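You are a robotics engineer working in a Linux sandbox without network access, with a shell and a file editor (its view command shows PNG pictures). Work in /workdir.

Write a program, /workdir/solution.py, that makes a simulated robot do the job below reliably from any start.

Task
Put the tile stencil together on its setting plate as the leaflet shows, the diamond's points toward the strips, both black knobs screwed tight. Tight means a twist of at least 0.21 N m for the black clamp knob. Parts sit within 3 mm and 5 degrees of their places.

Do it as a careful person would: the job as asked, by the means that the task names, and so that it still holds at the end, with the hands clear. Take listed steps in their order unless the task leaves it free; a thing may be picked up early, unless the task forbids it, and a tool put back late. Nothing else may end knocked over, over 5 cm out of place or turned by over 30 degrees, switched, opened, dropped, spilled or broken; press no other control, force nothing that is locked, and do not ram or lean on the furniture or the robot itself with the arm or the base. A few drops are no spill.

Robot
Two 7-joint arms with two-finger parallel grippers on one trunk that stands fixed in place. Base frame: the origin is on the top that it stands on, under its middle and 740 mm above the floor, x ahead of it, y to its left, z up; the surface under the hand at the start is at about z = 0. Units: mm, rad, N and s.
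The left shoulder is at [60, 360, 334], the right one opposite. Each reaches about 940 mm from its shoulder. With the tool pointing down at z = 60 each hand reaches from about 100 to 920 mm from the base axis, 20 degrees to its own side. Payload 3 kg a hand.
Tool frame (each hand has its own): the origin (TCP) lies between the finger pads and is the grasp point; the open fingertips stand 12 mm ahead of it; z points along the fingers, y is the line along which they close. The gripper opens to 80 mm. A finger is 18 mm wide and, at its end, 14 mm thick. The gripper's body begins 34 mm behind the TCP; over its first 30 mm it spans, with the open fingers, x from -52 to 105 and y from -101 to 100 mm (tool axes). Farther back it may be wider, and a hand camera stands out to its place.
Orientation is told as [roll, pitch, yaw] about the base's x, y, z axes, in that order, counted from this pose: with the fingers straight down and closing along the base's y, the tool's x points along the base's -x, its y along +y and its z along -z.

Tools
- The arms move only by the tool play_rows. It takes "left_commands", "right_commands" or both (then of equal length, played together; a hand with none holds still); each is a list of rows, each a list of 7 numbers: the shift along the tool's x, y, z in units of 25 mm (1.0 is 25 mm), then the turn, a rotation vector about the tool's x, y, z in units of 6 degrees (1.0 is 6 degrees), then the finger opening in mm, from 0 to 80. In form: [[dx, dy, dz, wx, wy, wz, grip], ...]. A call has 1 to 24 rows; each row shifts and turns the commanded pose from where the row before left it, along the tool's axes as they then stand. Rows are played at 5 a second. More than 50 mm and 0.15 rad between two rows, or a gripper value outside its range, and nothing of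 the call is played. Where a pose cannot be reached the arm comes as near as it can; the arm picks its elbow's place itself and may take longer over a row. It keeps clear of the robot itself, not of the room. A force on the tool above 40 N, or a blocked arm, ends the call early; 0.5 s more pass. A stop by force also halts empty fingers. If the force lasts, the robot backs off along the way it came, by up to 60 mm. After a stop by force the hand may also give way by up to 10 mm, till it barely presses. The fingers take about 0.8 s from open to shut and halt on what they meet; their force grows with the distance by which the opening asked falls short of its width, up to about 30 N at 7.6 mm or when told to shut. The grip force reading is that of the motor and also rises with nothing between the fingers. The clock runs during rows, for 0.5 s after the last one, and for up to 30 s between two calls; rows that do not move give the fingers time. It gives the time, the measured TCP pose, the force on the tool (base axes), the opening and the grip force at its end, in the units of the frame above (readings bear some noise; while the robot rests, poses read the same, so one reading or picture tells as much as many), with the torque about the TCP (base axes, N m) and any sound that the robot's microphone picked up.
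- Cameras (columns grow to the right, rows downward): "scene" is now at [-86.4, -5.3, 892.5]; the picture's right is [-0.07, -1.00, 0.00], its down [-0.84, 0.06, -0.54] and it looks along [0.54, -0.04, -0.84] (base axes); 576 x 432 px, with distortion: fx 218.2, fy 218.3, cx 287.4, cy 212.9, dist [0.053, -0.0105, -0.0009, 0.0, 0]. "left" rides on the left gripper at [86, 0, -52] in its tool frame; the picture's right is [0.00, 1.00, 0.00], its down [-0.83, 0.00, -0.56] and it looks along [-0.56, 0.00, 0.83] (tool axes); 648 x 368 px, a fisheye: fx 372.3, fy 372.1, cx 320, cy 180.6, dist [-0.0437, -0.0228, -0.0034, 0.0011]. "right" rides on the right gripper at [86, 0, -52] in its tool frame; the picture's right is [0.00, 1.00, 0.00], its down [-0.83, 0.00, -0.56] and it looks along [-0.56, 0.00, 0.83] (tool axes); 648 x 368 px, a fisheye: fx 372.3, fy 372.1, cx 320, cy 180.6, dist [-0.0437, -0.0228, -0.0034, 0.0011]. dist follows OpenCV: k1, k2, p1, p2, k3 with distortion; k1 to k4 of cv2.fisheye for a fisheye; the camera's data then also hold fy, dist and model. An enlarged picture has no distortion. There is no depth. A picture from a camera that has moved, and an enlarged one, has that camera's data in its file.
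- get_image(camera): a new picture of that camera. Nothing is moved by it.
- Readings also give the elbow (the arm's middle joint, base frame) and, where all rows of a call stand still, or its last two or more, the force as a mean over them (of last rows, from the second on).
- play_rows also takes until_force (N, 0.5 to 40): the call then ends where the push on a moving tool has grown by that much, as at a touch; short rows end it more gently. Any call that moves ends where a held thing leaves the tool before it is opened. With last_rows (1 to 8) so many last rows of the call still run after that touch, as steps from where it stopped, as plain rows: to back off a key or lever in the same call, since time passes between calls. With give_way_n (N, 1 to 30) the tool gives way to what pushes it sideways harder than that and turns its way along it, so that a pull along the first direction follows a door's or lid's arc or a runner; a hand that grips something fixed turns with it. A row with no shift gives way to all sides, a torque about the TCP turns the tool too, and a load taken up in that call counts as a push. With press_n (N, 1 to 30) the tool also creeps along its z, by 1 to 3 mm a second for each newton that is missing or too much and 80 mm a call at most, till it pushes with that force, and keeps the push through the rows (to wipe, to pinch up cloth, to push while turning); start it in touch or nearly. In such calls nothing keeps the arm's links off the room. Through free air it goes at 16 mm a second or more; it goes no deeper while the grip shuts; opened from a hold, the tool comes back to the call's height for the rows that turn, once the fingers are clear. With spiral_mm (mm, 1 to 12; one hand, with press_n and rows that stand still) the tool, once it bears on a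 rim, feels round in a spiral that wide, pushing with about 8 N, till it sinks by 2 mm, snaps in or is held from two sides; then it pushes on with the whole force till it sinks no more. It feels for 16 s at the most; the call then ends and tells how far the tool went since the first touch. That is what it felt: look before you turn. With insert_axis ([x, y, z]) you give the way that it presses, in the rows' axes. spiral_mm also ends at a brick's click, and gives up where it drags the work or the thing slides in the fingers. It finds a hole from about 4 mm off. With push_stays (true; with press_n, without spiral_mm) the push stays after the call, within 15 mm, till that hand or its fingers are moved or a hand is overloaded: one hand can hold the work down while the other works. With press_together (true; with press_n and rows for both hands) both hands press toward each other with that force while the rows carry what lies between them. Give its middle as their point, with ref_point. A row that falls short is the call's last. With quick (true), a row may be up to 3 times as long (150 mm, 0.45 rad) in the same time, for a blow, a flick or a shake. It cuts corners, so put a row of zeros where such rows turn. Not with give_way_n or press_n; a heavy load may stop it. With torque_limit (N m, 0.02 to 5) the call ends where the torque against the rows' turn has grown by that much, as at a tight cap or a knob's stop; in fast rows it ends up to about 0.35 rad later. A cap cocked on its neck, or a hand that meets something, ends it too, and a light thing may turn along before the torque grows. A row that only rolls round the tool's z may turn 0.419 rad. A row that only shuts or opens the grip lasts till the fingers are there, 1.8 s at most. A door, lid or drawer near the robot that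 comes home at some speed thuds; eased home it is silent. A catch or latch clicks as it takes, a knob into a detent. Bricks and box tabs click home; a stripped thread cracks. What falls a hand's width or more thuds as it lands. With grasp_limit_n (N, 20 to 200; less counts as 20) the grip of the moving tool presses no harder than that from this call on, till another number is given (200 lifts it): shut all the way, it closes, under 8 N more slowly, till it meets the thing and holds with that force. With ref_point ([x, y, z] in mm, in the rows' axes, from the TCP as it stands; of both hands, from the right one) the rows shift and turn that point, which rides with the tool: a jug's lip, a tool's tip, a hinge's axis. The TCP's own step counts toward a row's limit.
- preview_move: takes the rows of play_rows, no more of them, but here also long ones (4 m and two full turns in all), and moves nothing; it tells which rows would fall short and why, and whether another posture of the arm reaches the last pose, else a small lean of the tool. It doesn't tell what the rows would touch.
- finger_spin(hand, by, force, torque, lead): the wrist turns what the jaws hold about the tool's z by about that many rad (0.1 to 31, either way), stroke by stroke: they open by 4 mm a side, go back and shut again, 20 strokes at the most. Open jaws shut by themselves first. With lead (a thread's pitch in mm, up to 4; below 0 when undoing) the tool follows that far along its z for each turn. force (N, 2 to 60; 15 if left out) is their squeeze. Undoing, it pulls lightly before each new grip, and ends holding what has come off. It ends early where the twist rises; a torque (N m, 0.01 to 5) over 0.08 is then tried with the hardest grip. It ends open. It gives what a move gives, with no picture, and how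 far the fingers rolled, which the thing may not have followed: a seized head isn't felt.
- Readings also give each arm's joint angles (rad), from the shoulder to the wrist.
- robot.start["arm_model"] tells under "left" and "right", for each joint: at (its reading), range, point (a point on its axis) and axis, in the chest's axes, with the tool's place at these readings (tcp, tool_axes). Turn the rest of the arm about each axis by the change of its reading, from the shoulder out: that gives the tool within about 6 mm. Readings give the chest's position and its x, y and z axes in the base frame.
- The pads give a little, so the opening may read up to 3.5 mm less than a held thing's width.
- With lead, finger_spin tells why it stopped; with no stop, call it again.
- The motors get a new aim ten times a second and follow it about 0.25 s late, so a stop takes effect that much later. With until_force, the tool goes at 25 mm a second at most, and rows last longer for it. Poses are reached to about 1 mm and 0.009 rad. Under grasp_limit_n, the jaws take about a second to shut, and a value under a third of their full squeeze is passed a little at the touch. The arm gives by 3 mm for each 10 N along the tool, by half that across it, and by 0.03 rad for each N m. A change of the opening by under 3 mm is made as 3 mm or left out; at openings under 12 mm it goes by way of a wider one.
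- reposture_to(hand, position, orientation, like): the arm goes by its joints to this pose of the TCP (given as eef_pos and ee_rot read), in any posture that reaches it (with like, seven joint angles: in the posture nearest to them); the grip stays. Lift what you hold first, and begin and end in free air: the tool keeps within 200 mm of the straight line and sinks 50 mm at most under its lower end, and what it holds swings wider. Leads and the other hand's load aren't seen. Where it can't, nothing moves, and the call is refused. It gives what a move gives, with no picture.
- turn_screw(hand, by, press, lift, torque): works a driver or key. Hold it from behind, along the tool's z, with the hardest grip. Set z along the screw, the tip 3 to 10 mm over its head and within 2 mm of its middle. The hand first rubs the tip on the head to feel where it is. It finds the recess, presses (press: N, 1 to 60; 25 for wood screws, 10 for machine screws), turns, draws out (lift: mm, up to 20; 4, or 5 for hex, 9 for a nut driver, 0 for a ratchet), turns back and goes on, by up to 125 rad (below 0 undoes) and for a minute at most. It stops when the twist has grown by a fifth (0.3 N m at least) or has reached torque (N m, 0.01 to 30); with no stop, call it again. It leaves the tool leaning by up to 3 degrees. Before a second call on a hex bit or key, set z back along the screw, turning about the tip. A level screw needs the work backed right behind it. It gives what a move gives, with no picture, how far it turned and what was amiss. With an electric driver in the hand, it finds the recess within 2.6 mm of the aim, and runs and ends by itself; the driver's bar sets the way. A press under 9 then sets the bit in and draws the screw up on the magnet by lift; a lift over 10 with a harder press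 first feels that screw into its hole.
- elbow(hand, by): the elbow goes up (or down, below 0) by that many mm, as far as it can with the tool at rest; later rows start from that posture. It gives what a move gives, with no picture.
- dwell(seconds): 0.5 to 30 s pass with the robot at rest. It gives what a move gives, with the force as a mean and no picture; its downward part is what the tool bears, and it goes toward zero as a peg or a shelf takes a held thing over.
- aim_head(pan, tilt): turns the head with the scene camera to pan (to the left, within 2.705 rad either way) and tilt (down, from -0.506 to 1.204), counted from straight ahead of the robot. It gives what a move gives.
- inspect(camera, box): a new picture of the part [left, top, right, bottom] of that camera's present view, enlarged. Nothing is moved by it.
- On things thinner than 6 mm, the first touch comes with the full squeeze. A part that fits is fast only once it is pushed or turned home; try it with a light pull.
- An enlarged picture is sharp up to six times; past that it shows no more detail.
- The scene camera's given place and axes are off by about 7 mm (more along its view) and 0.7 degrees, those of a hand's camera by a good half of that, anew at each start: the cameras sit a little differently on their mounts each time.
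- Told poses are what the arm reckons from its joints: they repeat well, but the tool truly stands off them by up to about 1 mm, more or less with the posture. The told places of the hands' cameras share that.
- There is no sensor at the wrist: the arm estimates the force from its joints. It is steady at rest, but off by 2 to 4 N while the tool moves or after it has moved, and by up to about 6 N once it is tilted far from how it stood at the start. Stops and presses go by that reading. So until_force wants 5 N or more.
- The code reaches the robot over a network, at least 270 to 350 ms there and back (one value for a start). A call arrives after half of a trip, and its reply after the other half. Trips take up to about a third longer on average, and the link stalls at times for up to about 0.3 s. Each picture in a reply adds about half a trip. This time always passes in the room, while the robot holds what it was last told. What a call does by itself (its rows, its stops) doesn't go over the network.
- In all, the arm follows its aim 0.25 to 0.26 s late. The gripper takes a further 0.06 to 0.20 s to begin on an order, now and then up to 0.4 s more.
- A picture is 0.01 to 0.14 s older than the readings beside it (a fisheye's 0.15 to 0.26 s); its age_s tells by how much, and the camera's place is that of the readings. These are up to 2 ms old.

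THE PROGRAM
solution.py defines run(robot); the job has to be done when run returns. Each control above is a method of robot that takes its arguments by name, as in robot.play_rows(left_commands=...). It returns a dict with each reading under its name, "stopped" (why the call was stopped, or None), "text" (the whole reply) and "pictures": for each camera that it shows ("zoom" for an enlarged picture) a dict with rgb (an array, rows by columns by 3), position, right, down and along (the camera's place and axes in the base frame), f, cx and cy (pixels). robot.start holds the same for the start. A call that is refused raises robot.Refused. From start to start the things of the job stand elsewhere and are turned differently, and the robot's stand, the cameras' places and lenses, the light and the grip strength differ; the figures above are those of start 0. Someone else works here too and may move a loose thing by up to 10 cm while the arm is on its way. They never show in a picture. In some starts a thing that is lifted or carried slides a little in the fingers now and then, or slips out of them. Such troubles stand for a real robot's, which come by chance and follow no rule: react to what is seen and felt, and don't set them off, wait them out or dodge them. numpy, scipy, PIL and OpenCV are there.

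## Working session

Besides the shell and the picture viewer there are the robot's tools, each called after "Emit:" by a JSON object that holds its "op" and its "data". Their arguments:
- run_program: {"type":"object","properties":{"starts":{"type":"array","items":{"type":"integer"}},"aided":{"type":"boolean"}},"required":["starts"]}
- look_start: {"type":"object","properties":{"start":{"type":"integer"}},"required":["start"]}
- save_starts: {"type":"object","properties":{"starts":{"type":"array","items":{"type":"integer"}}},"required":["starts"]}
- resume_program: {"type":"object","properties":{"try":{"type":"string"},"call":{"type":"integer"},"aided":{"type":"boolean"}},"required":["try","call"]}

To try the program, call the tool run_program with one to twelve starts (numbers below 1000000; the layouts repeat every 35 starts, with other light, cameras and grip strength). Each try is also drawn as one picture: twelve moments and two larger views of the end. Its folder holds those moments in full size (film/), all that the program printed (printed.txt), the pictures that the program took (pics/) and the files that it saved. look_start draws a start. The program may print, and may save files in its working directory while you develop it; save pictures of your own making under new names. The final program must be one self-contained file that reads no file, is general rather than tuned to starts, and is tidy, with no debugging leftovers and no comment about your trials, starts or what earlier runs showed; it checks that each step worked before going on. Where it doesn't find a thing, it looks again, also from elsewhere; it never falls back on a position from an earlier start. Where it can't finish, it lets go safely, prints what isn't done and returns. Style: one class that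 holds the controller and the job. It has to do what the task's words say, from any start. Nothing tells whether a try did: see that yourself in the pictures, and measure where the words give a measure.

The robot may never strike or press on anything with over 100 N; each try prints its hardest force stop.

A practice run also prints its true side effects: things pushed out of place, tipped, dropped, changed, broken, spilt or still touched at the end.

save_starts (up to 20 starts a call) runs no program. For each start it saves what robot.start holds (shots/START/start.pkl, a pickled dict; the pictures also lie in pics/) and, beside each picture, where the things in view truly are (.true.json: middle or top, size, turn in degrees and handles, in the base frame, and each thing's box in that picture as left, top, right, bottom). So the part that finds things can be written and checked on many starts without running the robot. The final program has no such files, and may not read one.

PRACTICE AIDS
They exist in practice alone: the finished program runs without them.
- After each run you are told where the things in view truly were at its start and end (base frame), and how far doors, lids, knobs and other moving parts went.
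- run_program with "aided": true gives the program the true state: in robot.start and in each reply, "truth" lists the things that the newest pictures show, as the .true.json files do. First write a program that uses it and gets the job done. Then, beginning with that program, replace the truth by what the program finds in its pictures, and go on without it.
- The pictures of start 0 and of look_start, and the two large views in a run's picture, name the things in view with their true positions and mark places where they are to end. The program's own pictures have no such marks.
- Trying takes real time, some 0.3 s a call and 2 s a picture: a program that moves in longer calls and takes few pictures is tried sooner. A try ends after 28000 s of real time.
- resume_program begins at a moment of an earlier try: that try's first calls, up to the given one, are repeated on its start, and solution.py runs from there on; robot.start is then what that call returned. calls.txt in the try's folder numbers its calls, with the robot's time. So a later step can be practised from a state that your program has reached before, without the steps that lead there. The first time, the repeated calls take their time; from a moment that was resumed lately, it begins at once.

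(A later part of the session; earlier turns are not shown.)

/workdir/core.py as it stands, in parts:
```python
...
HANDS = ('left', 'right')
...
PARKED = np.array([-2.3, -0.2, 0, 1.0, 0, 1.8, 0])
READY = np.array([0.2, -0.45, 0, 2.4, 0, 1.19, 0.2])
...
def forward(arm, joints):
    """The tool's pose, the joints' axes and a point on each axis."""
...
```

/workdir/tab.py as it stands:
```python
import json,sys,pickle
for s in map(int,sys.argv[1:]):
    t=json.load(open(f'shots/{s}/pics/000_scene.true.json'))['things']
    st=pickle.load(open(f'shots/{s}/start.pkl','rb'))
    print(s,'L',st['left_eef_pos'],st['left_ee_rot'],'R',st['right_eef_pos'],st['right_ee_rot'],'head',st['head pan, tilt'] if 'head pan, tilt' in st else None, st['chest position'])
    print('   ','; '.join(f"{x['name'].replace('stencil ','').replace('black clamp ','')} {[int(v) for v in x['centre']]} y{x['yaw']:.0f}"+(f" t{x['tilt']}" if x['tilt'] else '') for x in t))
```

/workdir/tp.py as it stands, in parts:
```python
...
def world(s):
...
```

```bash
cd /workdir && cat src/70_job.py; cat hooks.py; cat lk.py; cat lg.sh; cat th.py; cat build.sh; cat dv.py
```

```text
    # ------------------------------------------------------------ planning

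    def tool_cost(self, hand, tool, opening, things):
        """What it costs to bring the hand to a pose along its own axis; infinite where it cannot be done."""
        room = self.trunk_gap(tool)
        joints = posture(self.arms[hand], tool) if room > 0 else None
        if joints is None or solve(self.arms[hand], backed(tool, 70), joints) is None:
            return np.inf
        ground, gap = self.gaps(tool, opening, things, 35)
        if min(ground, gap) < 0.8:
            return np.inf
        margin = np.minimum(joints - self.arms[hand].limits[:, 0], self.arms[hand].limits[:, 1] - joints)
        strain = np.maximum(0, 1 - margin / (0.3, 0.3, 0.3, 0.2, 0.3, 0.2, 0.6)).sum() + 2 * max(0, 1 - joints[3])
        return 2 / ground + 4 / gap + 2 * strain + 3 * max(0, 1 - room / 40) + abs(joints[2])

    def base_for(self, kind):
        return self.thing('plate' if kind == 'frame' else 'frame')

    def release_height(self, hand, part, tool, things):
        """The cost of bringing a held part down as far as the fingers can go, and its height over the seat then."""
        def is_free(height):
            return min(self.gaps(raised(tool, height), part.width + 2, things)) > 1.5

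        low, high = 0.0, part.release
        if tilt_of(tool) < 2.2 or not is_free(high):
            return np.inf, 0.0
        if is_free(low):
            high = low
        while high - low > 0.5:
            low, high = (low, (low + high) / 2) if is_free((low + high) / 2) else ((low + high) / 2, high)
        return self.tool_cost(hand, raised(tool, high + 3), part.width + 2, things), high

    def best_seating(self, hand, thing, grasp, seat, memory):
        """The best way to bring a part, held so, to its seat: the cost, its pose there and the height of release."""
        things, best = self.resting(thing), (np.inf, None, 0)
        if thing.kind == 'knob' and grasp[2, 2] > -0.99:
            return best
        for local in seat:
            place = self.base_for(thing.kind).pose @ local
            key = hand, *np.rint((place @ grasp) * 20).flat
            if key not in memory:
                memory[key] = self.release_height(hand, PARTS[thing.kind], place @ grasp, things)
            cost, lift = memory[key]
            if thing.kind == 'frame':
                cost += 3 * abs(place[0, 0])
            if thing.kind in ('ring', 'knob'):
                cost += 0.2 * abs(np.arccos(np.clip(-(place @ grasp)[0, 0], -1, 1)))
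            if cost < best[0]:
                best = cost, local, lift
        return best

    def free_spots(self, thing):
        """Poses on the board, in easy reach, where a part can be put down. A strip goes into an empty holder."""
        board, things = self.thing('board'), self.resting(thing)
        if 'strip' in thing.kind:
            return [t.pose for t in things if t.kind == 'holder' and
                    self.load_gap(thing.model, t.pose, [other for other in things if other is not t]) > 10]
        spots = []
        for x, y in itertools.product(range(-90, 121, 30), range(-360, 361, 30)):
            place = board.pose @ flat(x, y, BOARD_TOP)
            room = self.load_gap(thing.model, place, things)
            if room > 15 and min(norm(place[:2, 3] - arm.points[0, :2]) for arm in self.arms.values()) > 290:
                spots.append((-room + 0.03 * norm(centre_of(thing) - place[:3, 3]) + 0.05 * abs(x), x, y))
        return [board.pose @ flat(x, y, BOARD_TOP) for _, x, y in sorted(spots)[:3]]

    def best_rest(self, hand, thing, grasp, memory):
        """The best way to put a part, held so, down within easy reach: the cost and the tool's pose."""
        part, things, best = PARTS[thing.kind], self.resting(thing), (np.inf, None)
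        if id(thing) not in memory:
            memory[id(thing)] = self.free_spots(thing)
        turns = range(0, 360, 180 if 'strip' in thing.kind else 45)
        for tilt, side, spot, yaw in itertools.product(part.rests, (1, -1), memory[id(thing)], np.radians(turns)):
            if part.rests[tilt] >= best[0]:
                break
            place = spot @ pose(rotation=turn(Z * yaw) @ turn(Y * side * np.radians(tilt)))
            if tilt:
                place = place @ flat(0, 0, 0, np.arctan2(grasp[0, 1], grasp[1, 1]))
            tool = raised(place, BOARD_TOP - apply(place, thing.model.corners)[:, 2].min()) @ grasp
            if tilt_of(tool) < 2.2:
                continue
            key = hand, 'rest', *np.rint(tool * 20).flat
            if key not in memory:
                drop = np.clip(2 - self.gaps(tool, part.width + 14, [])[0], 0, 4)
                memory[key] = drop + self.tool_cost(hand, raised(tool, drop), part.width + 14, things), drop
            cost = memory[key][0] + part.rests[tilt] + 3 * abs(place[0, 2]) * (tilt > 45)
            if cost < best[0]:
                best = cost, raised(tool, memory[key][1])
        return best

    def plans(self, things, seat, earlier=None):
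        """Ways to fetch one of these parts toward a seat, the best first. Those like an earlier plan are preferred."""
        queue, memory = [], {}
        for thing, hand in itertools.product(things, HANDS):
            for grasp, cost in grasps(thing.kind):
                tool = thing.pose @ grasp
                if tilt_of(tool) > 2.2:
                    distance, angle = apart(earlier.tool if earlier else self.arms[hand].at, tool)
                    cost += 3.0 if self.arms[hand].parked else min(1.0, distance / 60 + angle) + 0.1 * angle
                    plan = Record(thing=thing, hand=hand, grasp=grasp, tool=tool, stage='take')
                    queue.append((cost + np.pi - tilt_of(tool), len(queue), plan))
        heapq.heapify(queue)
        while queue:
            cost, order, plan = heapq.heappop(queue)
            if plan.stage == 'take':
                extra = self.tool_cost(plan.hand, plan.tool, PARTS[plan.thing.kind].width + STRADDLE, self.resting())
                plan.stage = 'seat'
            elif plan.stage == 'seat':
                extra = self.best_seating(plan.hand, plan.thing, plan.grasp, seat, memory)[0]
                plan.stage, extra = ('ready', extra) if extra < np.inf else ('rest', 12)
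            elif plan.stage == 'rest':
                extra = self.best_rest(plan.hand, plan.thing, plan.grasp, memory)[0]
                plan.stage = 'ready'
            else:
                extra = np.inf
                yield plan
            if extra < np.inf:
                heapq.heappush(queue, (cost + extra, order, plan))

    # ------------------------------------------------------------ taking and putting down

    def loose(self, kind):
        return [t for t in self.resting() if t.kind == kind and not t.placed]

    def forget(self, thing):
        self.things = [t for t in self.things if t is not thing]

    def approach(self, kind, seat):
        """Brings a hand over a part, measures it and returns the plan for taking it."""
        earlier = None
        for _ in range(6):
            for plan in itertools.islice(self.plans([earlier.thing] if earlier else self.loose(kind), seat, earlier), 40):
                way_in = [backed(plan.tool, 60), backed(plan.tool, 30), plan.tool]
                if earlier and earlier.hand == plan.hand and max(np.divide(apart(earlier.tool, plan.tool), (30, 0.5))) < 1:
                    if self.in_reach(plan.hand, way_in):
                        return plan
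                elif any(self.travel(plan.hand, lookout, way_in) for lookout in lookouts(plan.thing, plan.tool)):
                    break
            else:
                raise Setback(f'no way to take a {kind}')
            view, earlier = self.look(plan.hand), plan
            if not (self.observe(plan.thing, view, 25) or self.observe(plan.thing, view, 130)):
                self.forget(plan.thing)
                raise Setback(f'the {kind} is not where it was')
            for other in self.resting(plan.thing):
                near = norm(centre_of(other) - plan.tool[:3, 3]) < 90 + other.model.radius
                if near and other.kind in PARTS and 'strip' not in other.kind and not other.placed:
                    self.observe(other, view, 15)
        raise Setback(f'found no steady grasp of the {kind}')

    def is_holding(self, hand):
        load = self.arms[hand].load
        return bool(load) and self.state[hand + '_opening'] > max(1.2, PARTS[load.kind].width - 14)

    def measure_hold(self, hand, view):
        """Measures how the part sits in the fingers."""
        arm, thing = self.arms[hand], self.arms[hand].load
        if not self.is_holding(hand):
            raise Setback(f'the {thing.kind} slipped out of the fingers')
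        others = triangles_in(t for t in self.resting() if t.kind != 'board')
        spreads = (0.3, 1.5, 0.1, 0.05, 0.001, 0.05) if 'strip' in thing.kind else (4, 1.5, 4, 0.05, 0.2, 0.05)
        axes = np.kron(np.eye(2), view.tool[:3, :3])
        sigma = axes @ np.diag(np.square(spreads)) @ axes.T
        found = measure(thing.model, view.tool @ arm.hold, view, others, 3, sigma)
        if found.score < 0.5 and 'strip' not in thing.kind:
            for x, z, angle in itertools.product((0, -6, 6), (0, 6), (0, -0.1, 0.1, -0.25, 0.25, -0.5, 0.5)):
                slid = view.tool @ pose((x, 0, z), turn(Y * angle)) @ arm.hold
                other = measure(thing.model, slid, view, others, 4, sigma)
                found = other if other.score > found.score + 0.05 else found
        if found.score < 0.3:
            raise Setback(f'the {thing.kind} is not seen in the fingers')
        arm.hold = inv(view.tool) @ found.pose
        thing.pose = found.pose

    def take(self, plan):
        hand, arm, width = plan.hand, self.arms[plan.hand], PARTS[plan.thing.kind].width
        arm.grip = width + STRADDLE
        self.move(hand, [backed(plan.tool, 60), backed(plan.tool, 32)], stride=15, rest=2)
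        if self.feel(hand, plan.tool) > 2.5:
            raise Setback(f'the fingers met something on the way to the {plan.thing.kind}')
        if not max(1.2, width - 5) < self.set_grip(hand, 0.0) < width + 3.5:
            raise Setback(f'the fingers missed the {plan.thing.kind}')
        arm.load, arm.hold = plan.thing, inv(plan.grasp)
        lifted = raised(arm.at, 14)
        self.move(hand, stops_along(arm.at, [lifted], 5)[1:] + [backed(lifted, 35)], stride=12, rest=2)
        self.measure_hold(hand, self.look(hand))

    def let_go(self, hand):
        """Opens the fingers a little, draws the hand back and returns a view of the part."""
        arm, thing, tool = self.arms[hand], self.arms[hand].load, self.arms[hand].at
        thing.pose = canonical(thing.kind, tool @ arm.hold)
        arm.load = None
        self.set_grip(hand, PARTS[thing.kind].width + 12)
        self.move(hand, [backed(tool, 24)], stride=8)
        arm.grip = 80.0
        self.move(hand, [backed(tool, 60)], stride=18, rest=2)
        if 'strip' in thing.kind:
            any(self.travel(hand, lookout) for lookout in lookouts(thing, tool))
        return self.look(hand)

    def put_down(self, hand):
        """Puts the held part down where it can be taken afresh."""
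        arm, thing = self.arms[hand], self.arms[hand].load
        tool = self.best_rest(hand, thing, inv(arm.hold), {})[1]
        if tool is None or not self.travel(hand, raised(tool, 25), [tool]):
            raise Setback(f'no way to put the {thing.kind} down')
        self.feel(hand, tool, 6.0)
        if not self.observe(thing, self.let_go(hand), 80):
            self.forget(thing)

    # ------------------------------------------------------------ assembling

    def measure_base(self, base, view):
        """Measures the plate, or the frame on it."""
        others = triangles_in(t for t in self.things if t is not base and t.kind != 'board')
        found = measure(base.model, base.pose, view, others, 3, (3, 3, 0.5, 0.003, 0.003, 0.03))
        if found.score < 0.3:
            raise Setback(f'the {base.kind} is not where it was')
        self.shift_assembly(base, found.pose)

    def insert(self, hand, seat):
        """Lines the held part up over its seat by sight and lowers it in. Returns its pose in the seat."""
        arm = self.arms[hand]
        thing, part, base = arm.load, PARTS[arm.load.kind], self.base_for(arm.load.kind)
        _, local, release = self.best_seating(hand, thing, inv(arm.hold), seat, {})
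        if local is None:
            return None

        def tool_for(height):
            return raised(base.pose @ local, height) @ inv(arm.hold)

        if not self.travel(hand, tool_for(part.entry + 20), [tool_for(release)]):
            return None
        for attempt in range(3):
            for glance in range(5):
                view = self.look(hand)
                self.measure_hold(hand, view)
                self.measure_base(base, view)
                miss = apply(inv(base.pose @ local) @ thing.pose, thing.model.corners) - thing.model.corners
                if np.abs(miss[:, :2]).max() < 0.4 + 0.08 * glance and miss[:, 2].max() < part.entry + 5:
                    break
                detour = [raised(arm.at, 3)] if miss[:, 2].min() < part.entry + 5 else []
                self.move(hand, detour + [tool_for(part.entry + 6), tool_for(part.entry + 2.5)], stride=8, rest=2)
            if self.feel(hand, tool_for(release)) < (part.entry - release) / 2 or thing.kind == 'knob':
                return local
            self.move(hand, [tool_for(part.entry + 2.5)], stride=5, rest=2)
        raise Setback(f'the {thing.kind} would not go in')

    def screw(self, hand):
        for _ in range(6):
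            self.state = self.robot.finger_spin(hand=hand, by=31, force=20, torque=0.32, lead=1.0)
            self.arms[hand].at = self.told_pose(hand)
            if self.state['stopped'] or 'twist' in self.state['text']:
                break

    def check_seated(self, thing, local, view):
        base = self.base_for(thing.kind)
        thing.pose = base.pose @ local
        self.measure_base(base, view)
        place = base.pose @ local
        others = triangles_in(t for t in self.resting(thing) if t.kind != 'board')
        home = measure(thing.model, place, view, others, 2, (0.7, 0.7, 0.3, 0.003, 0.003, 0.02))
        found = max((measure(thing.model, raised(place, height), view, others, 3, (2, 2, 5, 0.1, 0.1, 0.02))
                     for height in (0, 4, 8, 12)), key=lambda f: f.score)
        miss = apply(inv(place) @ found.pose, thing.model.corners) - thing.model.corners
        self.seen = home.score, found.score, np.abs(miss).max(0)
        thing.pose = home.pose if thing.kind == 'frame' else place
        thing.placed = True

    def install(self, kind, seat):
        """One try at putting a part into a seat; tells whether it is there."""
        plan = self.approach(kind, seat)
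        self.take(plan)
        local = self.insert(plan.hand, seat)
        if local is None:
            self.put_down(plan.hand)
            return False
        if kind == 'knob':
            self.screw(plan.hand)
        self.check_seated(plan.thing, local, self.let_go(plan.hand))
        return plan.thing.placed

    def free_hands(self):
        """Puts down what a hand still holds, and lifts the hands off the work."""
        for hand, arm in self.arms.items():
            if self.is_holding(hand):
                self.play(hand, [raised(arm.at, 25)], stride=8)
                self.put_down(hand)
            elif arm.load:
                self.forget(arm.load)
                arm.load = None
            if not arm.parked and arm.at[2, 3] < 100:
                self.set_grip(hand, max(arm.grip, self.state[hand + '_opening'] + 12) if arm.grip < 60 else arm.grip)
                self.play(hand, [backed(arm.at, 50)], stride=12)

    def run(self):
        self.take_stock(self.find_bench())
        self.things += [new_thing('holder', t.pose) for t in self.things if 'strip' in t.kind and tilt_of(t.pose) < 0.5]
        for kind, part in PARTS.items():
            for seat in part.seats:
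                setbacks = 0
                for attempt in range(8):
                    try:
                        if not self.loose(kind):
                            self.search(kind, setbacks % 2 == 1)
                        if self.install(kind, seat):
                            break
                    except Setback as setback:
                        print(setback)
                        setbacks += 1
                        self.free_hands()
                else:
                    return
        for hand in HANDS:
            self.park(hand)


def run(robot):
    StencilJob(robot).run()
# dev only: logs what the job does to log.txt and keeps its pictures with the world state
import core as K, numpy as np, pickle, time, functools, traceback, copy, os
from core import *
np.set_printoptions(suppress=True,linewidth=200,precision=2)
LOG=None;DEPTH=[0];JOB=[None];N=[0]
def log(*a):
    global LOG
    if LOG is None: LOG=open('log.txt','a')
    c=JOB[0].state['clock'] if JOB[0] is not None and hasattr(JOB[0],'state') else 0
    print(f'{c:6.1f}','  '*DEPTH[0]+' '.join(str(x) for x in a),file=LOG,flush=True)
def D(T): return f'({T[0,3]:.1f},{T[1,3]:.1f},{T[2,3]:.1f} y{np.degrees(yaw_of(T)):.1f} t{np.degrees(tilt_of(T)):.1f})'
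def short(x):
    if isinstance(x,np.ndarray) and x.shape==(4,4): return D(x)
    if isinstance(x,Record):
        if hasattr(x,'model'): return x.kind+D(x.pose)
        if hasattr(x,'grasp'): return f'plan[{x.hand} {short(x.thing)} tool{D(x.tool)} grasp{D(x.grasp)}]'
        if hasattr(x,'score'): return f'score {x.score:.2f} '+(D(x.pose) if x.pose is not None else '')
        if hasattr(x,'rgb'): return f'view{getattr(x,"n","")}'
        return 'R'
    if isinstance(x,(list,tuple)): return '['+(','.join(short(y) for y in x) if len(x)<3 else f'{len(x)}..'+short(x[-1]))+']'
    if isinstance(x,float): return f'{x:.2f}'
    return str(x)
def wrap(name,after=None,enter=False):
    f=getattr(K.StencilJob,name,None)
    if f is None: return
    @functools.wraps(f)
    def g(self,*a,**k):
        JOB[0]=self;ALL.clear();t=time.process_time();args=' '.join(short(x) for x in a)
        if enter: log(name,args);DEPTH[0]+=1
        try: r=f(self,*a,**k)
        except Exception as e:
            if enter: DEPTH[0]-=1
            log(name,'RAISED',repr(e));raise
        if enter: DEPTH[0]-=1
        t=time.process_time()-t
        x=after(self,r,*a) if after else ''
        if not enter or r is not None or x: log('=' if enter else '',name,'' if enter else args,'->',short(r),x or '',f'[{t:.1f}s]' if t>1 else '')
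        return r
    setattr(K.StencilJob,name,g)
class Spy:
    def __init__(s,r): s._r=r;s.start=r.start;s.Refused=r.Refused;s.calls=0;s.pic=None;s.truth=None
    def __getattr__(s,n):
        f=getattr(s._r,n)
        def g(**k):
            s.calls+=1
            try: r=f(**k)
            except s.Refused as e: log('#',s.calls,n,'REFUSED',e);raise
            if r.get('pictures'): s.pic=r['pictures'];s.truth=r.get('truth')
            if n=='preview_move' and 'every row' not in r['text']: log('#',s.calls,'preview',r['text'][:170])
            elif r.get('stopped') or n=='finger_spin': log('#',s.calls,n,str(r.get('stopped'))[:110],'|',r['text'].split('clock')[0][:500].replace('\n',' ') if n=='finger_spin' else '',[(k,v) for k,v in r.items() if not k.startswith(('left_','right_','chest','head')) and k not in('text','pictures','clock','stopped','truth')] if n=='finger_spin' else '')
            elif r.get('sound') or 'sound' in r['text']: log('#',s.calls,n,[l for l in r['text'].split('\n') if 'sound' in l])
            return r
        return g
def snapshot(j): return dict(things=[(t.kind,t.pose.copy(),t.placed) for t in j.things],arms={h:dict(mount=a.mount,hold=a.hold,load=next((i for i,t in enumerate(j.things) if t is a.load),None),grip=a.grip,parked=a.parked,at=a.at) for h,a in j.arms.items()},scene_fix=j.scene_fix)
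def after_look(j,v,hand):
    N[0]+=1;v.n=N[0]
    pickle.dump(dict(snapshot(j),hand=hand,pic=j.robot.pic[hand],opening=j.state[hand+'_opening'],truth=j.robot.truth,call=j.robot.calls),open(f'look{N[0]:03d}.pkl','wb'))
    return f'call {j.robot.calls} tool{D(v.tool)} q{j.joints(hand)} F{j.state[hand+"_ft_force"]}'
def install():
    for n in ('find_bench','approach','take','put_down','insert','screw','install','recover','hand_over','press_home','search','tidy_up'): wrap(n,enter=True)
    wrap('calibrate',lambda j,r,h:f'mount {j.arms[h].mount[:3,3]} {turn_of(j.arms[h].mount)*1000} plate {D(j.thing("plate").pose)}',True)
    wrap('take_stock',lambda j,r,v:'; '.join(short(t) for t in j.things))
    wrap('look',after_look)
    wrap('travel');wrap('observe',lambda j,r,t,*a:short(t)+' '+LAST[0]);wrap('feel',lambda j,r,h,*a:f'at{D(j.arms[h].at)} F{j.state[h+"_ft_force"]}');wrap('set_grip');wrap('reposture');wrap('check_seated',lambda j,r,*a:str(np.round(np.hstack(j.seen),2)));wrap('free_hands',enter=True)
    wrap('measure_hold',lambda j,r,h,v:f'hold{D(j.arms[h].hold)} world{D(j.arms[h].load.pose)} {LAST[0]}')
    wrap('measure_base',lambda j,r,b,*a:short(b)+' '+LAST[0])
    m=K.measure
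    def measure(*a,**k):
        r=m(*a,**k);ALL.append(r);b=max(ALL,key=lambda r:r.score);LAST[0]=f'n{len(ALL)} met {b.met:.2f} col {b.colour:.2f} sh {b.share:.2f}';return r
    K.measure=measure
LAST=[''];ALL=[]
def run(robot):
    install();t=time.process_time()
    try: K.run(Spy(robot))
    except Exception: log(traceback.format_exc());print(traceback.format_exc()[-400:])
    log('cpu',time.process_time()-t)
# view logged looks: python3 lk.py run out cols scale n...
from dv import *
import sys
def RUN(r):
    a,b=str(r).split(':');return f'{int(a):03d}_start{b}'
def load(run,n):
    d=pickle.load(open(glob.glob(f'/workdir/runs/{RUN(run)}/look{n:03d}.pkl')[0],'rb'))
    a=d['arms'][d['hand']];told=camera_of(d['pic']);tool=told@inv(CAMERA)
    v=make_view(d['pic'],told@a['mount'],[finger_triangles(tool,d['opening'])]);v.tool=tool
    d['view']=v;d['arm']=a
    d['T']=[Record(kind=k,model=MODELS[k],pose=(tool@a['hold'] if i==a['load'] else p),placed=pl) for i,(k,p,pl) in enumerate(d['things'])]
    d['load']=d['T'][a['load']] if a['load'] is not None else None
    return Record(**d)
if __name__=='__main__':
    run,out,cols,scale=sys.argv[1],sys.argv[2],int(sys.argv[3]),float(sys.argv[4]);ims=[]
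    for n in sys.argv[5:]:
        over=n.endswith('o');d=load(run,int(n.rstrip('o')))
        im=draw(d.view,[(t.model,t.pose) for t in d.T if t.kind not in('board','leaflet')] if over else [],scale,d.view.blockers)
        if not over: im=cv2.resize(d.pic['rgb'][...,::-1],None,fx=scale,fy=scale,interpolation=cv2.INTER_AREA if scale<1 else cv2.INTER_CUBIC)
        cv2.putText(im,n,(4,14),0,.5,(255,255,255),1);ims.append(im)
    while len(ims)%cols: ims.append(ims[0]*0)
    cv2.imwrite(f'v/{out}.png',np.vstack([np.hstack(ims[i:i+cols]) for i in range(0,len(ims),cols)]))
#!/bin/bash
# lg.sh run:start t0 t1 [exclude-regex]
r=$(printf "%03d_start%s" ${1%:*} ${1#*:})
awk -v a=$2 -v b=$3 '$1+0>=a && $1+0<=b' /workdir/runs/$r/log.txt | grep -Ev "${4:-zzzz}" | sed -E 's/ +/ /g; s/ -> None//; s/\[[0-9]+\.\.[^]]*\]//; s/\[\([^]]*\)\]//; s/brass strip/B/g; s/copper strip/C/g; s/measure_hold (left|right)/mh/; s/measure_base [a-z]*\([^)]*\)/mb/; s/(look (left|right) -> view[0-9]+ call [0-9]+).*q/\1 q/' | cut -c1-${W:-170}
# changes of the true centre of the load in the tool frame (slides), and moved things
from lk import *
from tp import NAME
for run in sys.argv[1:]:
  last=None;out=[];prev={}
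  for f in sorted(glob.glob(f'runs/{RUN(run)}/look*.pkl')):
    n=int(f[-7:-4]);d=load(run,n)
    if d.load is None: last=None;continue
    if not d.truth: continue
    c=centre_of(d.load);tr=[t for t in d.truth if NAME.get(t['name'],t['name'])==d.load.kind]
    if not tr: continue
    t=min(tr,key=lambda t:norm(t['centre']-c));true=apply(inv(d.view.tool),t['centre']);est=apply(d.arm['hold'],d.load.model.centre)
    dt=t['tilt']-np.degrees(tilt_of(d.load.pose))
    if norm(true-est)>1.9 or abs(dt)>2: out.append(f"{n} {d.load.kind[:6]} {(true-est).round(1)} dt{dt:.0f}"+('' if last is None else f' chg{norm(true-last):.1f}'))
    last=true
  print(run,'; '.join(out))
#!/bin/bash
cd /workdir; cat src/[0-9]*.py > core.py
# dev helpers
import pickle,numpy as np,cv2,glob,time,json
import core as K
from core import *
from mont import mont
np.set_printoptions(suppress=True,linewidth=200,precision=2)
def camT(p): return pose(p['position'],Rotation.from_matrix(np.c_[p['right'],p['down'],p['along']]).as_matrix())
def draw(view,items,scale=1,others=()):
    im=cv2.resize(np.clip(view.rgb[...,::-1],0,255).astype(np.uint8),None,fx=scale,fy=scale,interpolation=cv2.INTER_CUBIC)
    for k,(m,T) in enumerate(items):
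        oth=[apply(T2,m2.triangles) for j,(m2,T2) in enumerate(items) if j!=k]+list(others)
        i=seen_edges(view,m,T,oth,3000)
        for u in (project(view,apply(T,m.edge[i]))+.5)*scale-.5:
            cv2.circle(im,(int(u[0]*16),int(u[1]*16)),16,[(255,0,255),(0,255,0),(255,255,0),(0,0,255)][k%4],-1,cv2.LINE_AA,4)
    return im
def desc(T): return f'{T[:3,3].round(2)} yaw {np.degrees(yaw_of(T)):.2f} tilt {np.degrees(tilt_of(T)):.2f}'
```

```bash
cd /workdir && ./lg.sh 13:17 560 660 | tail -60; cat tp.py | head -60; python3 tab.py 17 | cut -c1-200
```

```text
 565.8 reposture right [-2.3 -0.2 0. 1. 0. 1.8 0. ] -> True 
 570.7 reposture left [ 0.2 -0.45 0. 2.4 0. 1.19 0.2 ] -> True 
 570.7 # 293 preview left hand would fall short: row 23 (row 23: the arm would meet the robot's body; short by 17.0 mm and 0.0 rad; no clear posture reaches the last pose
 570.7 travel left (211.8,-331.4,93.6 y3.8 t149.0)  -> False 
 576.9 reposture left [-2.3 -0.2 0. 1. 0. 1.8 0. ] -> True 
 582.2 reposture right [ 0.2 -0.45 0. 2.4 0. 1.19 0.2 ] -> True 
 582.2 # 297 preview right hand would fall short: row 15 (row 15: the arm would meet the robot's body; short by 24.0 mm and 0.0 rad; no clear posture reaches the last pos
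 582.2 travel right (228.6,-330.3,80.2 y-176.1 t134.0)  -> False 
 588.4 reposture right [-2.3 -0.2 0. 1. 0. 1.8 0. ] -> True 
 593.3 reposture left [ 0.2 -0.45 0. 2.4 0. 1.19 0.2 ] -> True 
 593.3 # 301 preview left hand would fall short: row 23 (row 23: the arm would meet the robot's body; short by 24.0 mm and 0.0 rad; no clear posture reaches the last pose
 593.3 travel left (228.6,-330.3,80.2 y-176.1 t134.0)  -> False 
 593.3 approach RAISED Setback('no way to take a diamond')
 593.3 install RAISED Setback('no way to take a diamond')
 593.3 free_hands 
 593.3 install diamond 
 593.3 approach diamond 
 593.3 # 302 preview left hand would fall short: row 23 (row 23: the arm would meet the robot's body; short by 16.0 mm and 0.0 rad; no clear posture reaches the last pose
 593.3 travel left (211.8,-331.4,93.6 y3.8 t149.0)  -> False 
 593.3 # 303 preview left hand would fall short: row 23 (row 23: the arm would meet the robot's body; short by 24.0 mm and 0.0 rad; no clear posture reaches the last pose
 593.3 travel left (228.6,-330.3,80.2 y-176.1 t134.0)  -> False 
 601.7 reposture left [-2.3 -0.2 0. 1. 0. 1.8 0. ] -> True 
 606.6 reposture right [ 0.2 -0.45 0. 2.4 0. 1.19 0.2 ] -> True 
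 606.6 # 307 preview right hand would fall short: row 15 (row 15: the arm would meet the robot's body; short by 23.0 mm and 0.0 rad; no clear posture reaches the last pos
 606.6 travel right (228.6,-330.3,80.2 y-176.1 t134.0)  -> False 
 606.6 approach RAISED Setback('no way to take a diamond')
 606.6 install RAISED Setback('no way to take a diamond')
 606.6 free_hands 
 606.6 install diamond 
 606.6 approach diamond 
 614.4 reposture right [-2.3 -0.2 0. 1. 0. 1.8 0. ] -> True 
 619.3 reposture left [ 0.2 -0.45 0. 2.4 0. 1.19 0.2 ] -> True 
 619.3 # 311 preview left hand would fall short: row 23 (row 23: the arm would meet the robot's body; short by 19.0 mm and 0.0 rad; no clear posture reaches the last pose
 619.3 travel left (211.8,-331.4,93.6 y3.8 t149.0)  -> False 
 620.6 # 313 reposture_to stopped (left hand): the force on the tool passed its limit at 40 N (the readings are from after the stop); th | 
 624.5 reposture left [-2.3 -0.2 0. 1. 0. 1.8 0. ] -> False 
 629.5 reposture right [ 0.2 -0.45 0. 2.4 0. 1.19 0.2 ] -> True 
 629.5 # 315 preview right hand would fall short: row 15 (row 15: the arm would meet the robot's body; short by 24.0 mm and 0.0 rad; no clear posture reaches the last pos
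 629.5 travel right (228.6,-330.3,80.2 y-176.1 t134.0)  -> False 
 635.8 reposture right [-2.3 -0.2 0. 1. 0. 1.8 0. ] -> True 
 635.8 # 318 preview left hand would fall short: row 23 (row 23: the arm would meet the robot's body; short by 27.0 mm and 0.0 rad; no clear posture reaches the last pose
 635.8 travel left (228.6,-330.3,80.2 y-176.1 t134.0)  -> False 
 635.8 approach RAISED Setback('no way to take a diamond')
 635.8 install RAISED Setback('no way to take a diamond')
 635.8 free_hands 
 635.8 cpu 90.85670637199999
# offline planner test on saved truths
from dv import *
import sys,hooks
from hooks import short
NAME={'setting plate':'plate','stencil frame':'frame','brass ring':'ring','copper diamond':'diamond','stencil handle':'handle','black clamp knob':'knob','stencil leaflet':'leaflet','stencil ware board':'board'}
def world(s):
    st=pickle.load(open(f'shots/{s}/start.pkl','rb'));j=StencilJob(Record(start=st))
    t=json.load(open(f'shots/{s}/pics/000_scene.true.json'));th=t['things'] if isinstance(t,dict) else t
    for x in sorted(th,key=lambda x:'board' not in x['name']):
        k=NAME.get(x['name'],x['name']);m=MODELS[k];c=np.array(x['centre']);yaw=np.radians(x['yaw'])
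        if k in('board','leaflet'): yaw+=np.pi/2
        R=turn(Z*yaw)
        if x['tilt']>=45: R=R@turn(X*np.radians(x['tilt']))
        elif x['tilt']: R=turn(Y*np.radians(x['tilt'])*(-1 if c[0]<300 else 1))@R
        T=pose(c-R@m.centre,R)
        if k=='leaflet': T=flat(c[0]-96.5,c[1],0,yaw)
        elif k=='board': T=flat(c[0],c[1],0,yaw)
        else: T=j.settled(k,T,c+Z*1000,12)
        j.things.append(new_thing(k,T))
    if j.thing('board') is None: j.things.append(new_thing('board',flat(353,j.thing('leaflet').pose[1,3],0)))
    j.things+=[new_thing('holder',t.pose) for t in j.things if 'strip' in t.kind]
    for h in HANDS: j.arms[h].parked=True;j.arms[h].at=forward(j.arms[h],READY)[0];j.state[h+'_joint angles']=READY
    return j
if __name__=='__main__':
  for s in map(int,sys.argv[1:]):
    j=world(s);line='';t0=time.time()
    for kind,part in PARTS.items():
        for seat in part.seats:
            for n in range(4):
                t=time.time();p=next(j.plans(j.loose(kind),seat),None) if j.loose(kind) else None
                if p is None: line+=f'{kind} NONE{[centre_of(t).round() for t in j.loose(kind)]}; ';break
                for h in HANDS: j.arms[h].parked=h!=p.hand
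                line+=f'{kind[:3]} {p.hand[0]}{180-np.degrees(tilt_of(p.grasp)):.0f}'+(f'({time.time()-t:.0f}s)' if time.time()-t>4 else '')
                c,local,lift=j.best_seating(p.hand,p.thing,p.grasp,seat,{})
                if local is None:
                    rest=j.best_rest(p.hand,p.thing,p.grasp,{})[1]@inv(p.grasp);tl=np.degrees(tilt_of(rest));line+=f' rest{tl:.0f}> '
                    rest=canonical(kind,rest)
                    if 100<tl<110: rest=j.settled(kind,rest@pose(rotation=turn(Y*np.radians(15))),rest[:3,3]+Z*1000,10);assert abs(np.degrees(tilt_of(rest))-90)<2
                    p.thing.pose=rest if tl>45 else flat(*rest[:2,3],12,yaw_of(rest));continue
                p.thing.pose=j.base_for(kind).pose@local;p.thing.placed=True;line+=f'/{lift:.0f}; ';break
    print(s,f'{time.time()-t0:.0f}s',line)
17 L [576.7, 202.8, 310.3] [0.0, -0.002, 0.002] R [487.1, -232.2, 259.7] [0.0, 0.003, 0.002] head [0.019, 1.082] [-0.1, -0.1, 333.9]
    setting plate [354, 122, 19] y180; frame [428, -215, 31] y-90; brass strip [248, 315, 23] y-90; copper strip [303, 315, 23] y-90; brass strip [413, 315, 23] y-90; copper strip [358, 315, 23] y-90;
```

```bash
cd /workdir && ./lg.sh 13:3 440 520 | head -60
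```

```text
 441.8 travel right (302.6,-143.0,112.1 y-173.5 t179.4)  -> True 
 441.8 look right -> view57 call 259 q[ 0.74 -0.14 -0.02 2.96 0. 0.31 0.61] F[-1.4, 2.3, -1.0] 
 441.8 observe ring(302.3,-142.0,12.1 y111.5 t0.6) view57 25 -> True ring(302.1,-141.7,12.1 y-150.6 t0.3) n11 met 0.77 col 0.99 sh 0.99 
 441.8 observe ring(216.4,-149.6,12.1 y-168.7 t0.4) view57 15 -> True ring(219.0,-147.9,12.5 y9.8 t9.4) n1 met 0.96 col 1.00 sh 0.12 
 441.8 = approach -> plan[right ring(302.1,-141.7,12.1 y-150.6 t0.3) tool(302.2,-141.6,37.1 y179.4 t179.7) grasp(0.0,0.0,25.0 y-30.0 t180.0)] [6.8s]
 441.8 take plan[right ring(302.1,-141.7,12.1 y-150.6 t0.3) tool(302.2,-141.6,37.1 y179.4 t179.7) grasp(0.0,0.0,25.0 y-30.0 t180.0)]
 449.6 feel right (302.2,-141.6,37.1 y179.4 t179.7) -> 0.00 at(302.2,-141.6,37.1 y179.4 t179.7) F[-1.2, 1.1, 0.6] 
 451.4 set_grip right 0.00 -> 43.50 
 453.9 look right -> view58 call 265 q[ 0.72 -0.02 0.01 2.94 0. 0.23 0.74] F[-1.2, 1.3, -2.8] 
 453.9 mh view58 hold(-0.5,0.3,24.8 y-29.8 t179.7) world(302.7,-141.6,61.6 y-150.7 t0.3) n1 met 0.75 col 0.99 sh 0.93 
 453.9 insert right 
 459.4 travel right (400.6,148.2,85.2 y179.9 t179.7)  -> True 
 459.4 look right -> view59 call 268 q[ 0.92 0.55 0.05 1.97 -0.05 0.62 1.02] F[0.7, 1.5, -0.9] 
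 459.4 mh view59 hold(-0.4,0.3,24.8 y-29.9 t179.8) world(401.9,148.5,61.2 y-150.2 t0.2) n1 met 0.80 col 0.99 sh 0.93 
 459.4 mb view59 frame(352.4,100.4,18.5 y-90.2 t0.0) n1 met 0.68 col 0.92 sh 0.36 
 462.0 look right -> view60 call 270 q[ 0.93 0.59 0.05 1.97 -0.05 0.59 1.02] F[-0.2, 0.7, 0.8] 
 462.0 mh view60 hold(-0.5,0.3,24.9 y-29.6 t179.8) world(401.3,148.4,43.3 y-150.5 t0.1) n1 met 0.78 col 0.98 sh 0.92 
 462.0 mb view60 frame(352.6,100.5,18.7 y-90.2 t0.1) n1 met 0.66 col 0.86 sh 0.26 
 464.6 look right -> view61 call 272 q[ 0.93 0.59 0.05 1.97 -0.06 0.59 1.02] F[0.3, 0.9, 0.3] 
 464.6 mh view61 hold(-0.4,0.3,24.9 y-29.9 t179.8) world(401.4,148.2,43.1 y-149.8 t0.2) n1 met 0.78 col 0.97 sh 0.93 
 464.6 mb view61 frame(352.5,100.5,18.6 y-90.2 t0.1) n1 met 0.66 col 0.85 sh 0.25 
 467.2 look right -> view62 call 274 q[ 0.93 0.59 0.05 1.97 -0.06 0.59 1.03] F[0.8, 1.1, -1.4] 
 467.2 mh view62 hold(-0.4,0.3,24.8 y-29.5 t179.8) world(400.2,149.2,43.4 y-150.7 t0.1) n1 met 0.77 col 0.97 sh 0.92 
 467.2 mb view62 frame(352.6,100.5,18.7 y-90.2 t0.1) n1 met 0.67 col 0.87 sh 0.25 
 469.7 look right -> view63 call 276 q[ 0.93 0.59 0.05 1.97 -0.06 0.59 1.02] F[-0.2, 1.0, -0.5] 
 469.7 mh view63 hold(-0.4,0.3,24.8 y-29.8 t179.8) world(401.1,148.4,42.7 y-150.0 t0.2) n1 met 0.79 col 0.96 sh 0.92 
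 469.7 mb view63 frame(352.5,100.6,18.5 y-90.2 t0.1) n1 met 0.65 col 0.85 sh 0.25 
 472.1 feel right (400.5,148.5,54.2 y-180.0 t179.7) -> 0.00 at(400.5,148.5,54.2 y-180.0 t179.7) F[-0.1, 0.7, 1.3] 
 472.1 = insert -> (-48.2,48.2,0.0 y-60.0 t0.0) [1.4s]
 473.8 set_grip right 56 -> 56.40 
 477.2 look right -> view64 call 281 q[ 0.93 0.5 0.06 1.98 -0.06 0.67 1.02] F[-0.3, 0.7, -0.6] 
 477.2 mb view64 frame(352.6,100.3,18.6 y-90.2 t0.1) n1 met 0.70 col 0.92 sh 0.49 
 477.2 check_seated ring(400.9,148.7,29.3 y-88.6 t0.1) (-48.2,48.2,0.0 y-60.0 t0.0) view64 [0.83 0.85 0.28 0.52 0.8 ] 
 477.2 = install -> True [8.4s]
 477.2 install ring 
 477.2 approach ring 
 485.0 travel right (236.0,-124.1,106.1 y-142.4 t157.7)  -> True 
 485.0 look right -> view65 call 284 q[ 0.77 -0.04 0.16 2.8 0.04 0.78 0.23] F[-0.7, 0.3, -1.1] 
 485.0 observe ring(219.0,-147.9,12.5 y9.8 t9.4) view65 25 -> True ring(216.3,-148.8,12.1 y40.3 t0.2) n11 met 0.75 col 0.99 sh 1.00 
 485.0 observe diamond(248.2,-243.3,12.2 y33.2 t0.3) view65 15 -> True diamond(248.4,-243.3,12.1 y32.1 t0.3) n11 met 0.80 col 1.00 sh 0.99 
 485.0 = approach -> plan[right ring(216.3,-148.8,12.1 y40.3 t0.2) tool(219.1,-146.4,36.1 y-139.7 t150.2) grasp(3.7,0.0,24.0 y180.0 t150.0)] [5.9s]
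 485.0 take plan[right ring(216.3,-148.8,12.1 y40.3 t0.2) tool(219.1,-146.4,36.1 y-139.7 t150.2) grasp(3.7,0.0,24.0 y180.0 t150.0)]
 492.9 feel right (219.1,-146.4,36.1 y-139.7 t150.2) -> 0.00 at(219.1,-146.4,36.1 y-139.7 t150.2) F[-0.3, 1.3, 0.8] 
 495.0 set_grip right 0.00 -> 0.00 
 495.0 take RAISED Setback('the fingers missed the ring')
 495.0 install RAISED Setback('the fingers missed the ring')
 495.0 free_hands 
 496.8 set_grip right 12.00 -> 12.00 
 498.7 install ring 
 498.7 approach ring 
 505.7 travel right (247.6,-122.3,101.2 y-139.7 t150.2)  -> True 
 505.7 look right -> view66 call 293 q[0.72 0.06 0.14 2.68 0.08 0.92 0.1 ] F[0.0, 0.1, -0.8] 
 505.7 observe ring(216.3,-148.8,12.1 y40.3 t0.2) view66 25 -> False ring(216.3,-148.8,12.1 y40.3 t0.2) n1 met 0.02 col 0.00 sh 1.00 
 505.7 observe ring(216.3,-148.8,12.1 y40.3 t0.2) view66 130 -> True ring(235.1,-59.1,12.2 y-164.6 t0.2) n11 met 0.69 col 0.93 sh 0.82 
 505.7 observe diamond(248.4,-243.3,12.1 y32.1 t0.3) view66 15 -> True diamond(248.5,-243.3,12.1 y32.1 t0.2) n11 met 0.80 col 0.99 sh 0.98 
 512.1 travel right (235.4,-59.0,112.2 y-134.6 t179.8)  -> True 
 512.1 look right -> view67 call 296 q[ 0.81 -0.08 0.25 2.89 0.07 0.34 0.2 ] F[-1.6, 0.2, 1.3] 
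 512.1 observe ring(235.1,-59.1,12.2 y-164.6 t0.2) view67 25 -> True ring(234.9,-60.0,12.2 y-140.4 t0.3) n11 met 0.77 col 0.99 sh 0.99 
 512.1 = approach -> plan[right ring(234.9,-60.0,12.2 y-140.4 t0.3) tool(235.0,-59.9,37.2 y-140.4 t179.7) grasp(0.0,0.0,25.0 y-0.0 t180.0)] [10.1s]
 512.1 take plan[right ring(234.9,-60.0,12.2 y-140.4 t0.3) tool(235.0,-59.9,37.2 y-140.4 t179.7) grasp(0.0,0.0,25.0 y-0.0 t180.0)]
```

```bash
cd /workdir && sed -n 305,320p runs/013_start17/calls.txt | cut -c1-330; grep -n "# 313" runs/013_start17/log.txt | cut -c1-400; ls runs/013_start17 | grep -v pkl; ls runs/013_start17/film
```

```text
305 601.7 s reposture_to
306 606.6 s reposture_to
307 606.9 s preview_move
308 609.5 s play_rows
309 614.4 s reposture_to
310 619.3 s reposture_to
311 619.6 s preview_move
312 620.6 s play_rows
313 624.5 s reposture_to
314 629.5 s reposture_to
315 629.9 s preview_move
316 630.9 s play_rows
317 635.8 s reposture_to
318 636.2 s preview_move
411: 620.6     # 313 reposture_to stopped (left hand): the force on the tool passed its limit at 40 N (the readings are from after the stop); th |  
calls.txt
film
film.png
log.txt
pics
printed.txt
solution.py
00_0s.png
01_23s.png
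02_58s.png
03_81s.png
04_115s.png
05_147s.png
06_197s.png
07_246s.png
08_317s.png
09_403s.png
10_529s.png
11_636s.png
```

```bash
cd /workdir && cat runs/013_start17/printed.txt | tail -30 | cut -c1-300; grep -n "reposture" runs/013_start17/log.txt | tail -32 | cut -c1-120
```

```text
no way to take a diamond
no way to take a diamond
no way to take a diamond
no way to take a diamond
no way to take a diamond
no way to take a diamond
no way to take a diamond
no way to take a diamond
308: 456.3      reposture left [-2.3 -0.2  0.   1.   0.   1.8  0. ] -> True  
309: 461.4      reposture right [ 0.2  -0.45  0.    2.4   0.    1.19  0.2 ] -> True  
317: 469.3      reposture right [-2.3 -0.2  0.   1.   0.   1.8  0. ] -> True  
318: 474.2      reposture left [ 0.2  -0.45  0.    2.4   0.    1.19  0.2 ] -> True  
321: 480.5      reposture left [-2.3 -0.2  0.   1.   0.   1.8  0. ] -> True  
322: 485.4      reposture right [ 0.2  -0.45  0.    2.4   0.    1.19  0.2 ] -> True  
325: 491.6      reposture right [-2.3 -0.2  0.   1.   0.   1.8  0. ] -> True  
326: 496.4      reposture left [ 0.2  -0.45  0.    2.4   0.    1.19  0.2 ] -> True  
338: 504.8      reposture left [-2.3 -0.2  0.   1.   0.   1.8  0. ] -> True  
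339: 509.7      reposture right [ 0.2  -0.45  0.    2.4   0.    1.19  0.2 ] -> True  
347: 517.4      reposture right [-2.3 -0.2  0.   1.   0.   1.8  0. ] -> True  
348: 522.3      reposture left [ 0.2  -0.45  0.    2.4   0.    1.19  0.2 ] -> True  
351: 528.6      reposture left [-2.3 -0.2  0.   1.   0.   1.8  0. ] -> True  
352: 533.5      reposture right [ 0.2  -0.45  0.    2.4   0.    1.19  0.2 ] -> True  
355: 539.8      reposture right [-2.3 -0.2  0.   1.   0.   1.8  0. ] -> True  
356: 544.7      reposture left [ 0.2  -0.45  0.    2.4   0.    1.19  0.2 ] -> True  
368: 553.2      reposture left [-2.3 -0.2  0.   1.   0.   1.8  0. ] -> True  
369: 558.1      reposture right [ 0.2  -0.45  0.    2.4   0.    1.19  0.2 ] -> True  
377: 565.8      reposture right [-2.3 -0.2  0.   1.   0.   1.8  0. ] -> True  
378: 570.7      reposture left [ 0.2  -0.45  0.    2.4   0.    1.19  0.2 ] -> True  
381: 576.9      reposture left [-2.3 -0.2  0.   1.   0.   1.8  0. ] -> True  
382: 582.2      reposture right [ 0.2  -0.45  0.    2.4   0.    1.19  0.2 ] -> True  
385: 588.4      reposture right [-2.3 -0.2  0.   1.   0.   1.8  0. ] -> True  
386: 593.3      reposture left [ 0.2  -0.45  0.    2.4   0.    1.19  0.2 ] -> True  
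398: 601.7      reposture left [-2.3 -0.2  0.   1.   0.   1.8  0. ] -> True  
399: 606.6      reposture right [ 0.2  -0.45  0.    2.4   0.    1.19  0.2 ] -> True  
407: 614.4      reposture right [-2.3 -0.2  0.   1.   0.   1.8  0. ] -> True  
408: 619.3      reposture left [ 0.2  -0.45  0.    2.4   0.    1.19  0.2 ] -> True  
411: 620.6     # 313 reposture_to stopped (left hand): the force on the tool passed its limit at 40 N (the readings are 
412: 624.5      reposture left [-2.3 -0.2  0.   1.   0.   1.8  0. ] -> False  
413: 629.5      reposture right [ 0.2  -0.45  0.    2.4   0.    1.19  0.2 ] -> True  
416: 635.8      reposture right [-2.3 -0.2  0.   1.   0.   1.8  0. ] -> True  
```

View /workdir/runs/013_start17/film/11_636s.png

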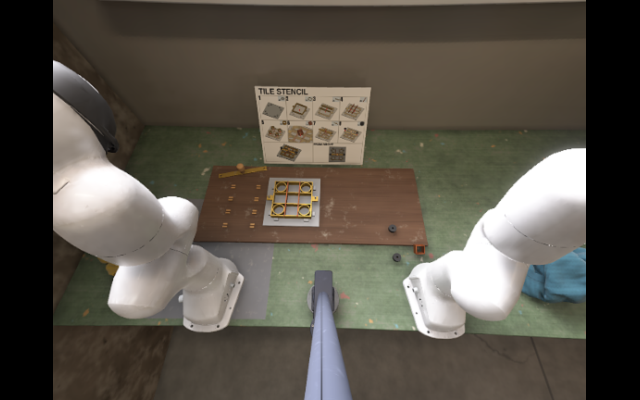

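```bash
cd /workdir && python3 mont.py rooms 3 0.9 shots/17/pics/000_scene.png shots/3/pics/000_scene.png shots/9/pics/000_scene.png shots/13/pics/000_scene.png shots/24/pics/000_scene.png shots/5/pics/000_scene.png; ls v/rooms* ; cat mont.py
```

```text
import sys,cv2,numpy as np
def mont(files,out,cols=2,scale=1.0):
    ims=[cv2.imread(f) if isinstance(f,str) else f for f in files]
    ims=[cv2.resize(i,None,fx=scale,fy=scale,interpolation=cv2.INTER_CUBIC if scale>1 else cv2.INTER_AREA) for i in ims]
    h=max(i.shape[0] for i in ims);w=max(i.shape[1] for i in ims)
    rows=(len(ims)+cols-1)//cols
    M=np.zeros((rows*h,cols*w,3),np.uint8)
    for k,i in enumerate(ims):
        M[k//cols*h:k//cols*h+i.shape[0],k%cols*w:k%cols*w+i.shape[1]]=i
    cv2.imwrite(out,M)
if __name__=='__main__':
    mont(sys.argv[4:],sys.argv[1],int(sys.argv[2]),float(sys.argv[3]))Traceback (most recent call last):
  File "/workdir/mont.py", line 12, in <module>
    mont(sys.argv[4:],sys.argv[1],int(sys.argv[2]),float(sys.argv[3]))
    ~~~~^^^^^^^^^^^^^^^^^^^^^^^^^^^^^^^^^^^^^^^^^^^^^^^^^^^^^^^^^^^^^^
  File "/workdir/mont.py", line 10, in mont
    cv2.imwrite(out,M)
    ~~~~~~~~~~~^^^^^^^
cv2.error: OpenCV(4.12.0) /io/opencv/modules/imgcodecs/src/loadsave.cpp:1051: error: (-2:Unspecified error) could not find a writer for the specified extension in function 'imwrite_'

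ls: cannot access 'v/rooms*': No such file or directory
```

```bash
cd /workdir && python3 mont.py v/rooms.png 3 0.9 shots/17/pics/000_scene.png shots/3/pics/000_scene.png shots/9/pics/000_scene.png shots/13/pics/000_scene.png shots/24/pics/000_scene.png shots/5/pics/000_scene.png; python3 - <<'E'
from dv import *
from tp import world
j=world(17);a=j.arms['left']
for h in HANDS:
  a=j.arms[h]
  for s in np.linspace(0,1,9):
    q=READY+(PARKED-READY)*s;T,ax,pts=forward(a,q);print(h,round(s,2),T[:3,3].round(),'z',T[:3,2].round(2),'elbow',pts[3].round(),'wrist',pts[5].round())
E
```

```text
left 0.0 [464. 278. 382.] z [ 0. -0. -1.] elbow [ -2. 372. 654.] wrist [378. 296. 589.]
left 0.12 [499. 409. 446.] z [ 0.07  0.01 -1.  ] elbow [  7. 354. 656.] wrist [397. 398. 647.]
left 0.25 [481. 551. 512.] z [ 0.12  0.06 -0.99] elbow [ 21. 342. 658.] wrist [376. 503. 705.]
left 0.38 [411. 679. 576.] z [ 0.15  0.14 -0.98] elbow [ 36. 338. 659.] wrist [316. 593. 761.]
left 0.5 [298. 775. 640.] z [ 0.13  0.23 -0.96] elbow [ 49. 340. 660.] wrist [228. 653. 815.]
left 0.62 [158. 824. 700.] z [ 0.07  0.33 -0.94] elbow [ 57. 348. 660.] wrist [127. 675. 866.]
left 0.75 [ 12. 819. 757.] z [-0.04  0.39 -0.92] elbow [ 60. 358. 661.] wrist [ 29. 658. 912.]
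left 0.88 [-119.  765.  809.] z [-0.18  0.42 -0.89] elbow [ 57. 367. 660.] wrist [-50. 607. 953.]
left 1.0 [-219.  672.  855.] z [-0.34  0.38 -0.86] elbow [ 48. 373. 660.] wrist [-97. 536. 987.]
right 0.0 [ 464. -278.  382.] z [ 0.  0. -1.] elbow [  -2. -373.  654.] wrist [ 378. -296.  589.]
right 0.12 [ 499. -410.  446.] z [ 0.07 -0.01 -1.  ] elbow [   7. -354.  656.] wrist [ 397. -398.  647.]
right 0.25 [ 481. -551.  512.] z [ 0.12 -0.06 -0.99] elbow [  21. -342.  658.] wrist [ 376. -503.  705.]
right 0.38 [ 411. -679.  576.] z [ 0.15 -0.14 -0.98] elbow [  36. -338.  659.] wrist [ 316. -593.  761.]
right 0.5 [ 298. -775.  640.] z [ 0.13 -0.23 -0.96] elbow [  49. -340.  660.] wrist [ 228. -653.  815.]
right 0.62 [ 158. -824.  700.] z [ 0.07 -0.33 -0.94] elbow [  57. -348.  660.] wrist [ 126. -675.  866.]
right 0.75 [  12. -820.  757.] z [-0.04 -0.39 -0.92] elbow [  60. -358.  661.] wrist [  29. -658.  912.]
right 0.88 [-119. -765.  809.] z [-0.18 -0.42 -0.89] elbow [  57. -367.  660.] wrist [ -50. -607.  953.]
right 1.0 [-219. -672.  855.] z [-0.34 -0.38 -0.86] elbow [  48. -374.  660.] wrist [ -97. -536.  987.]
```

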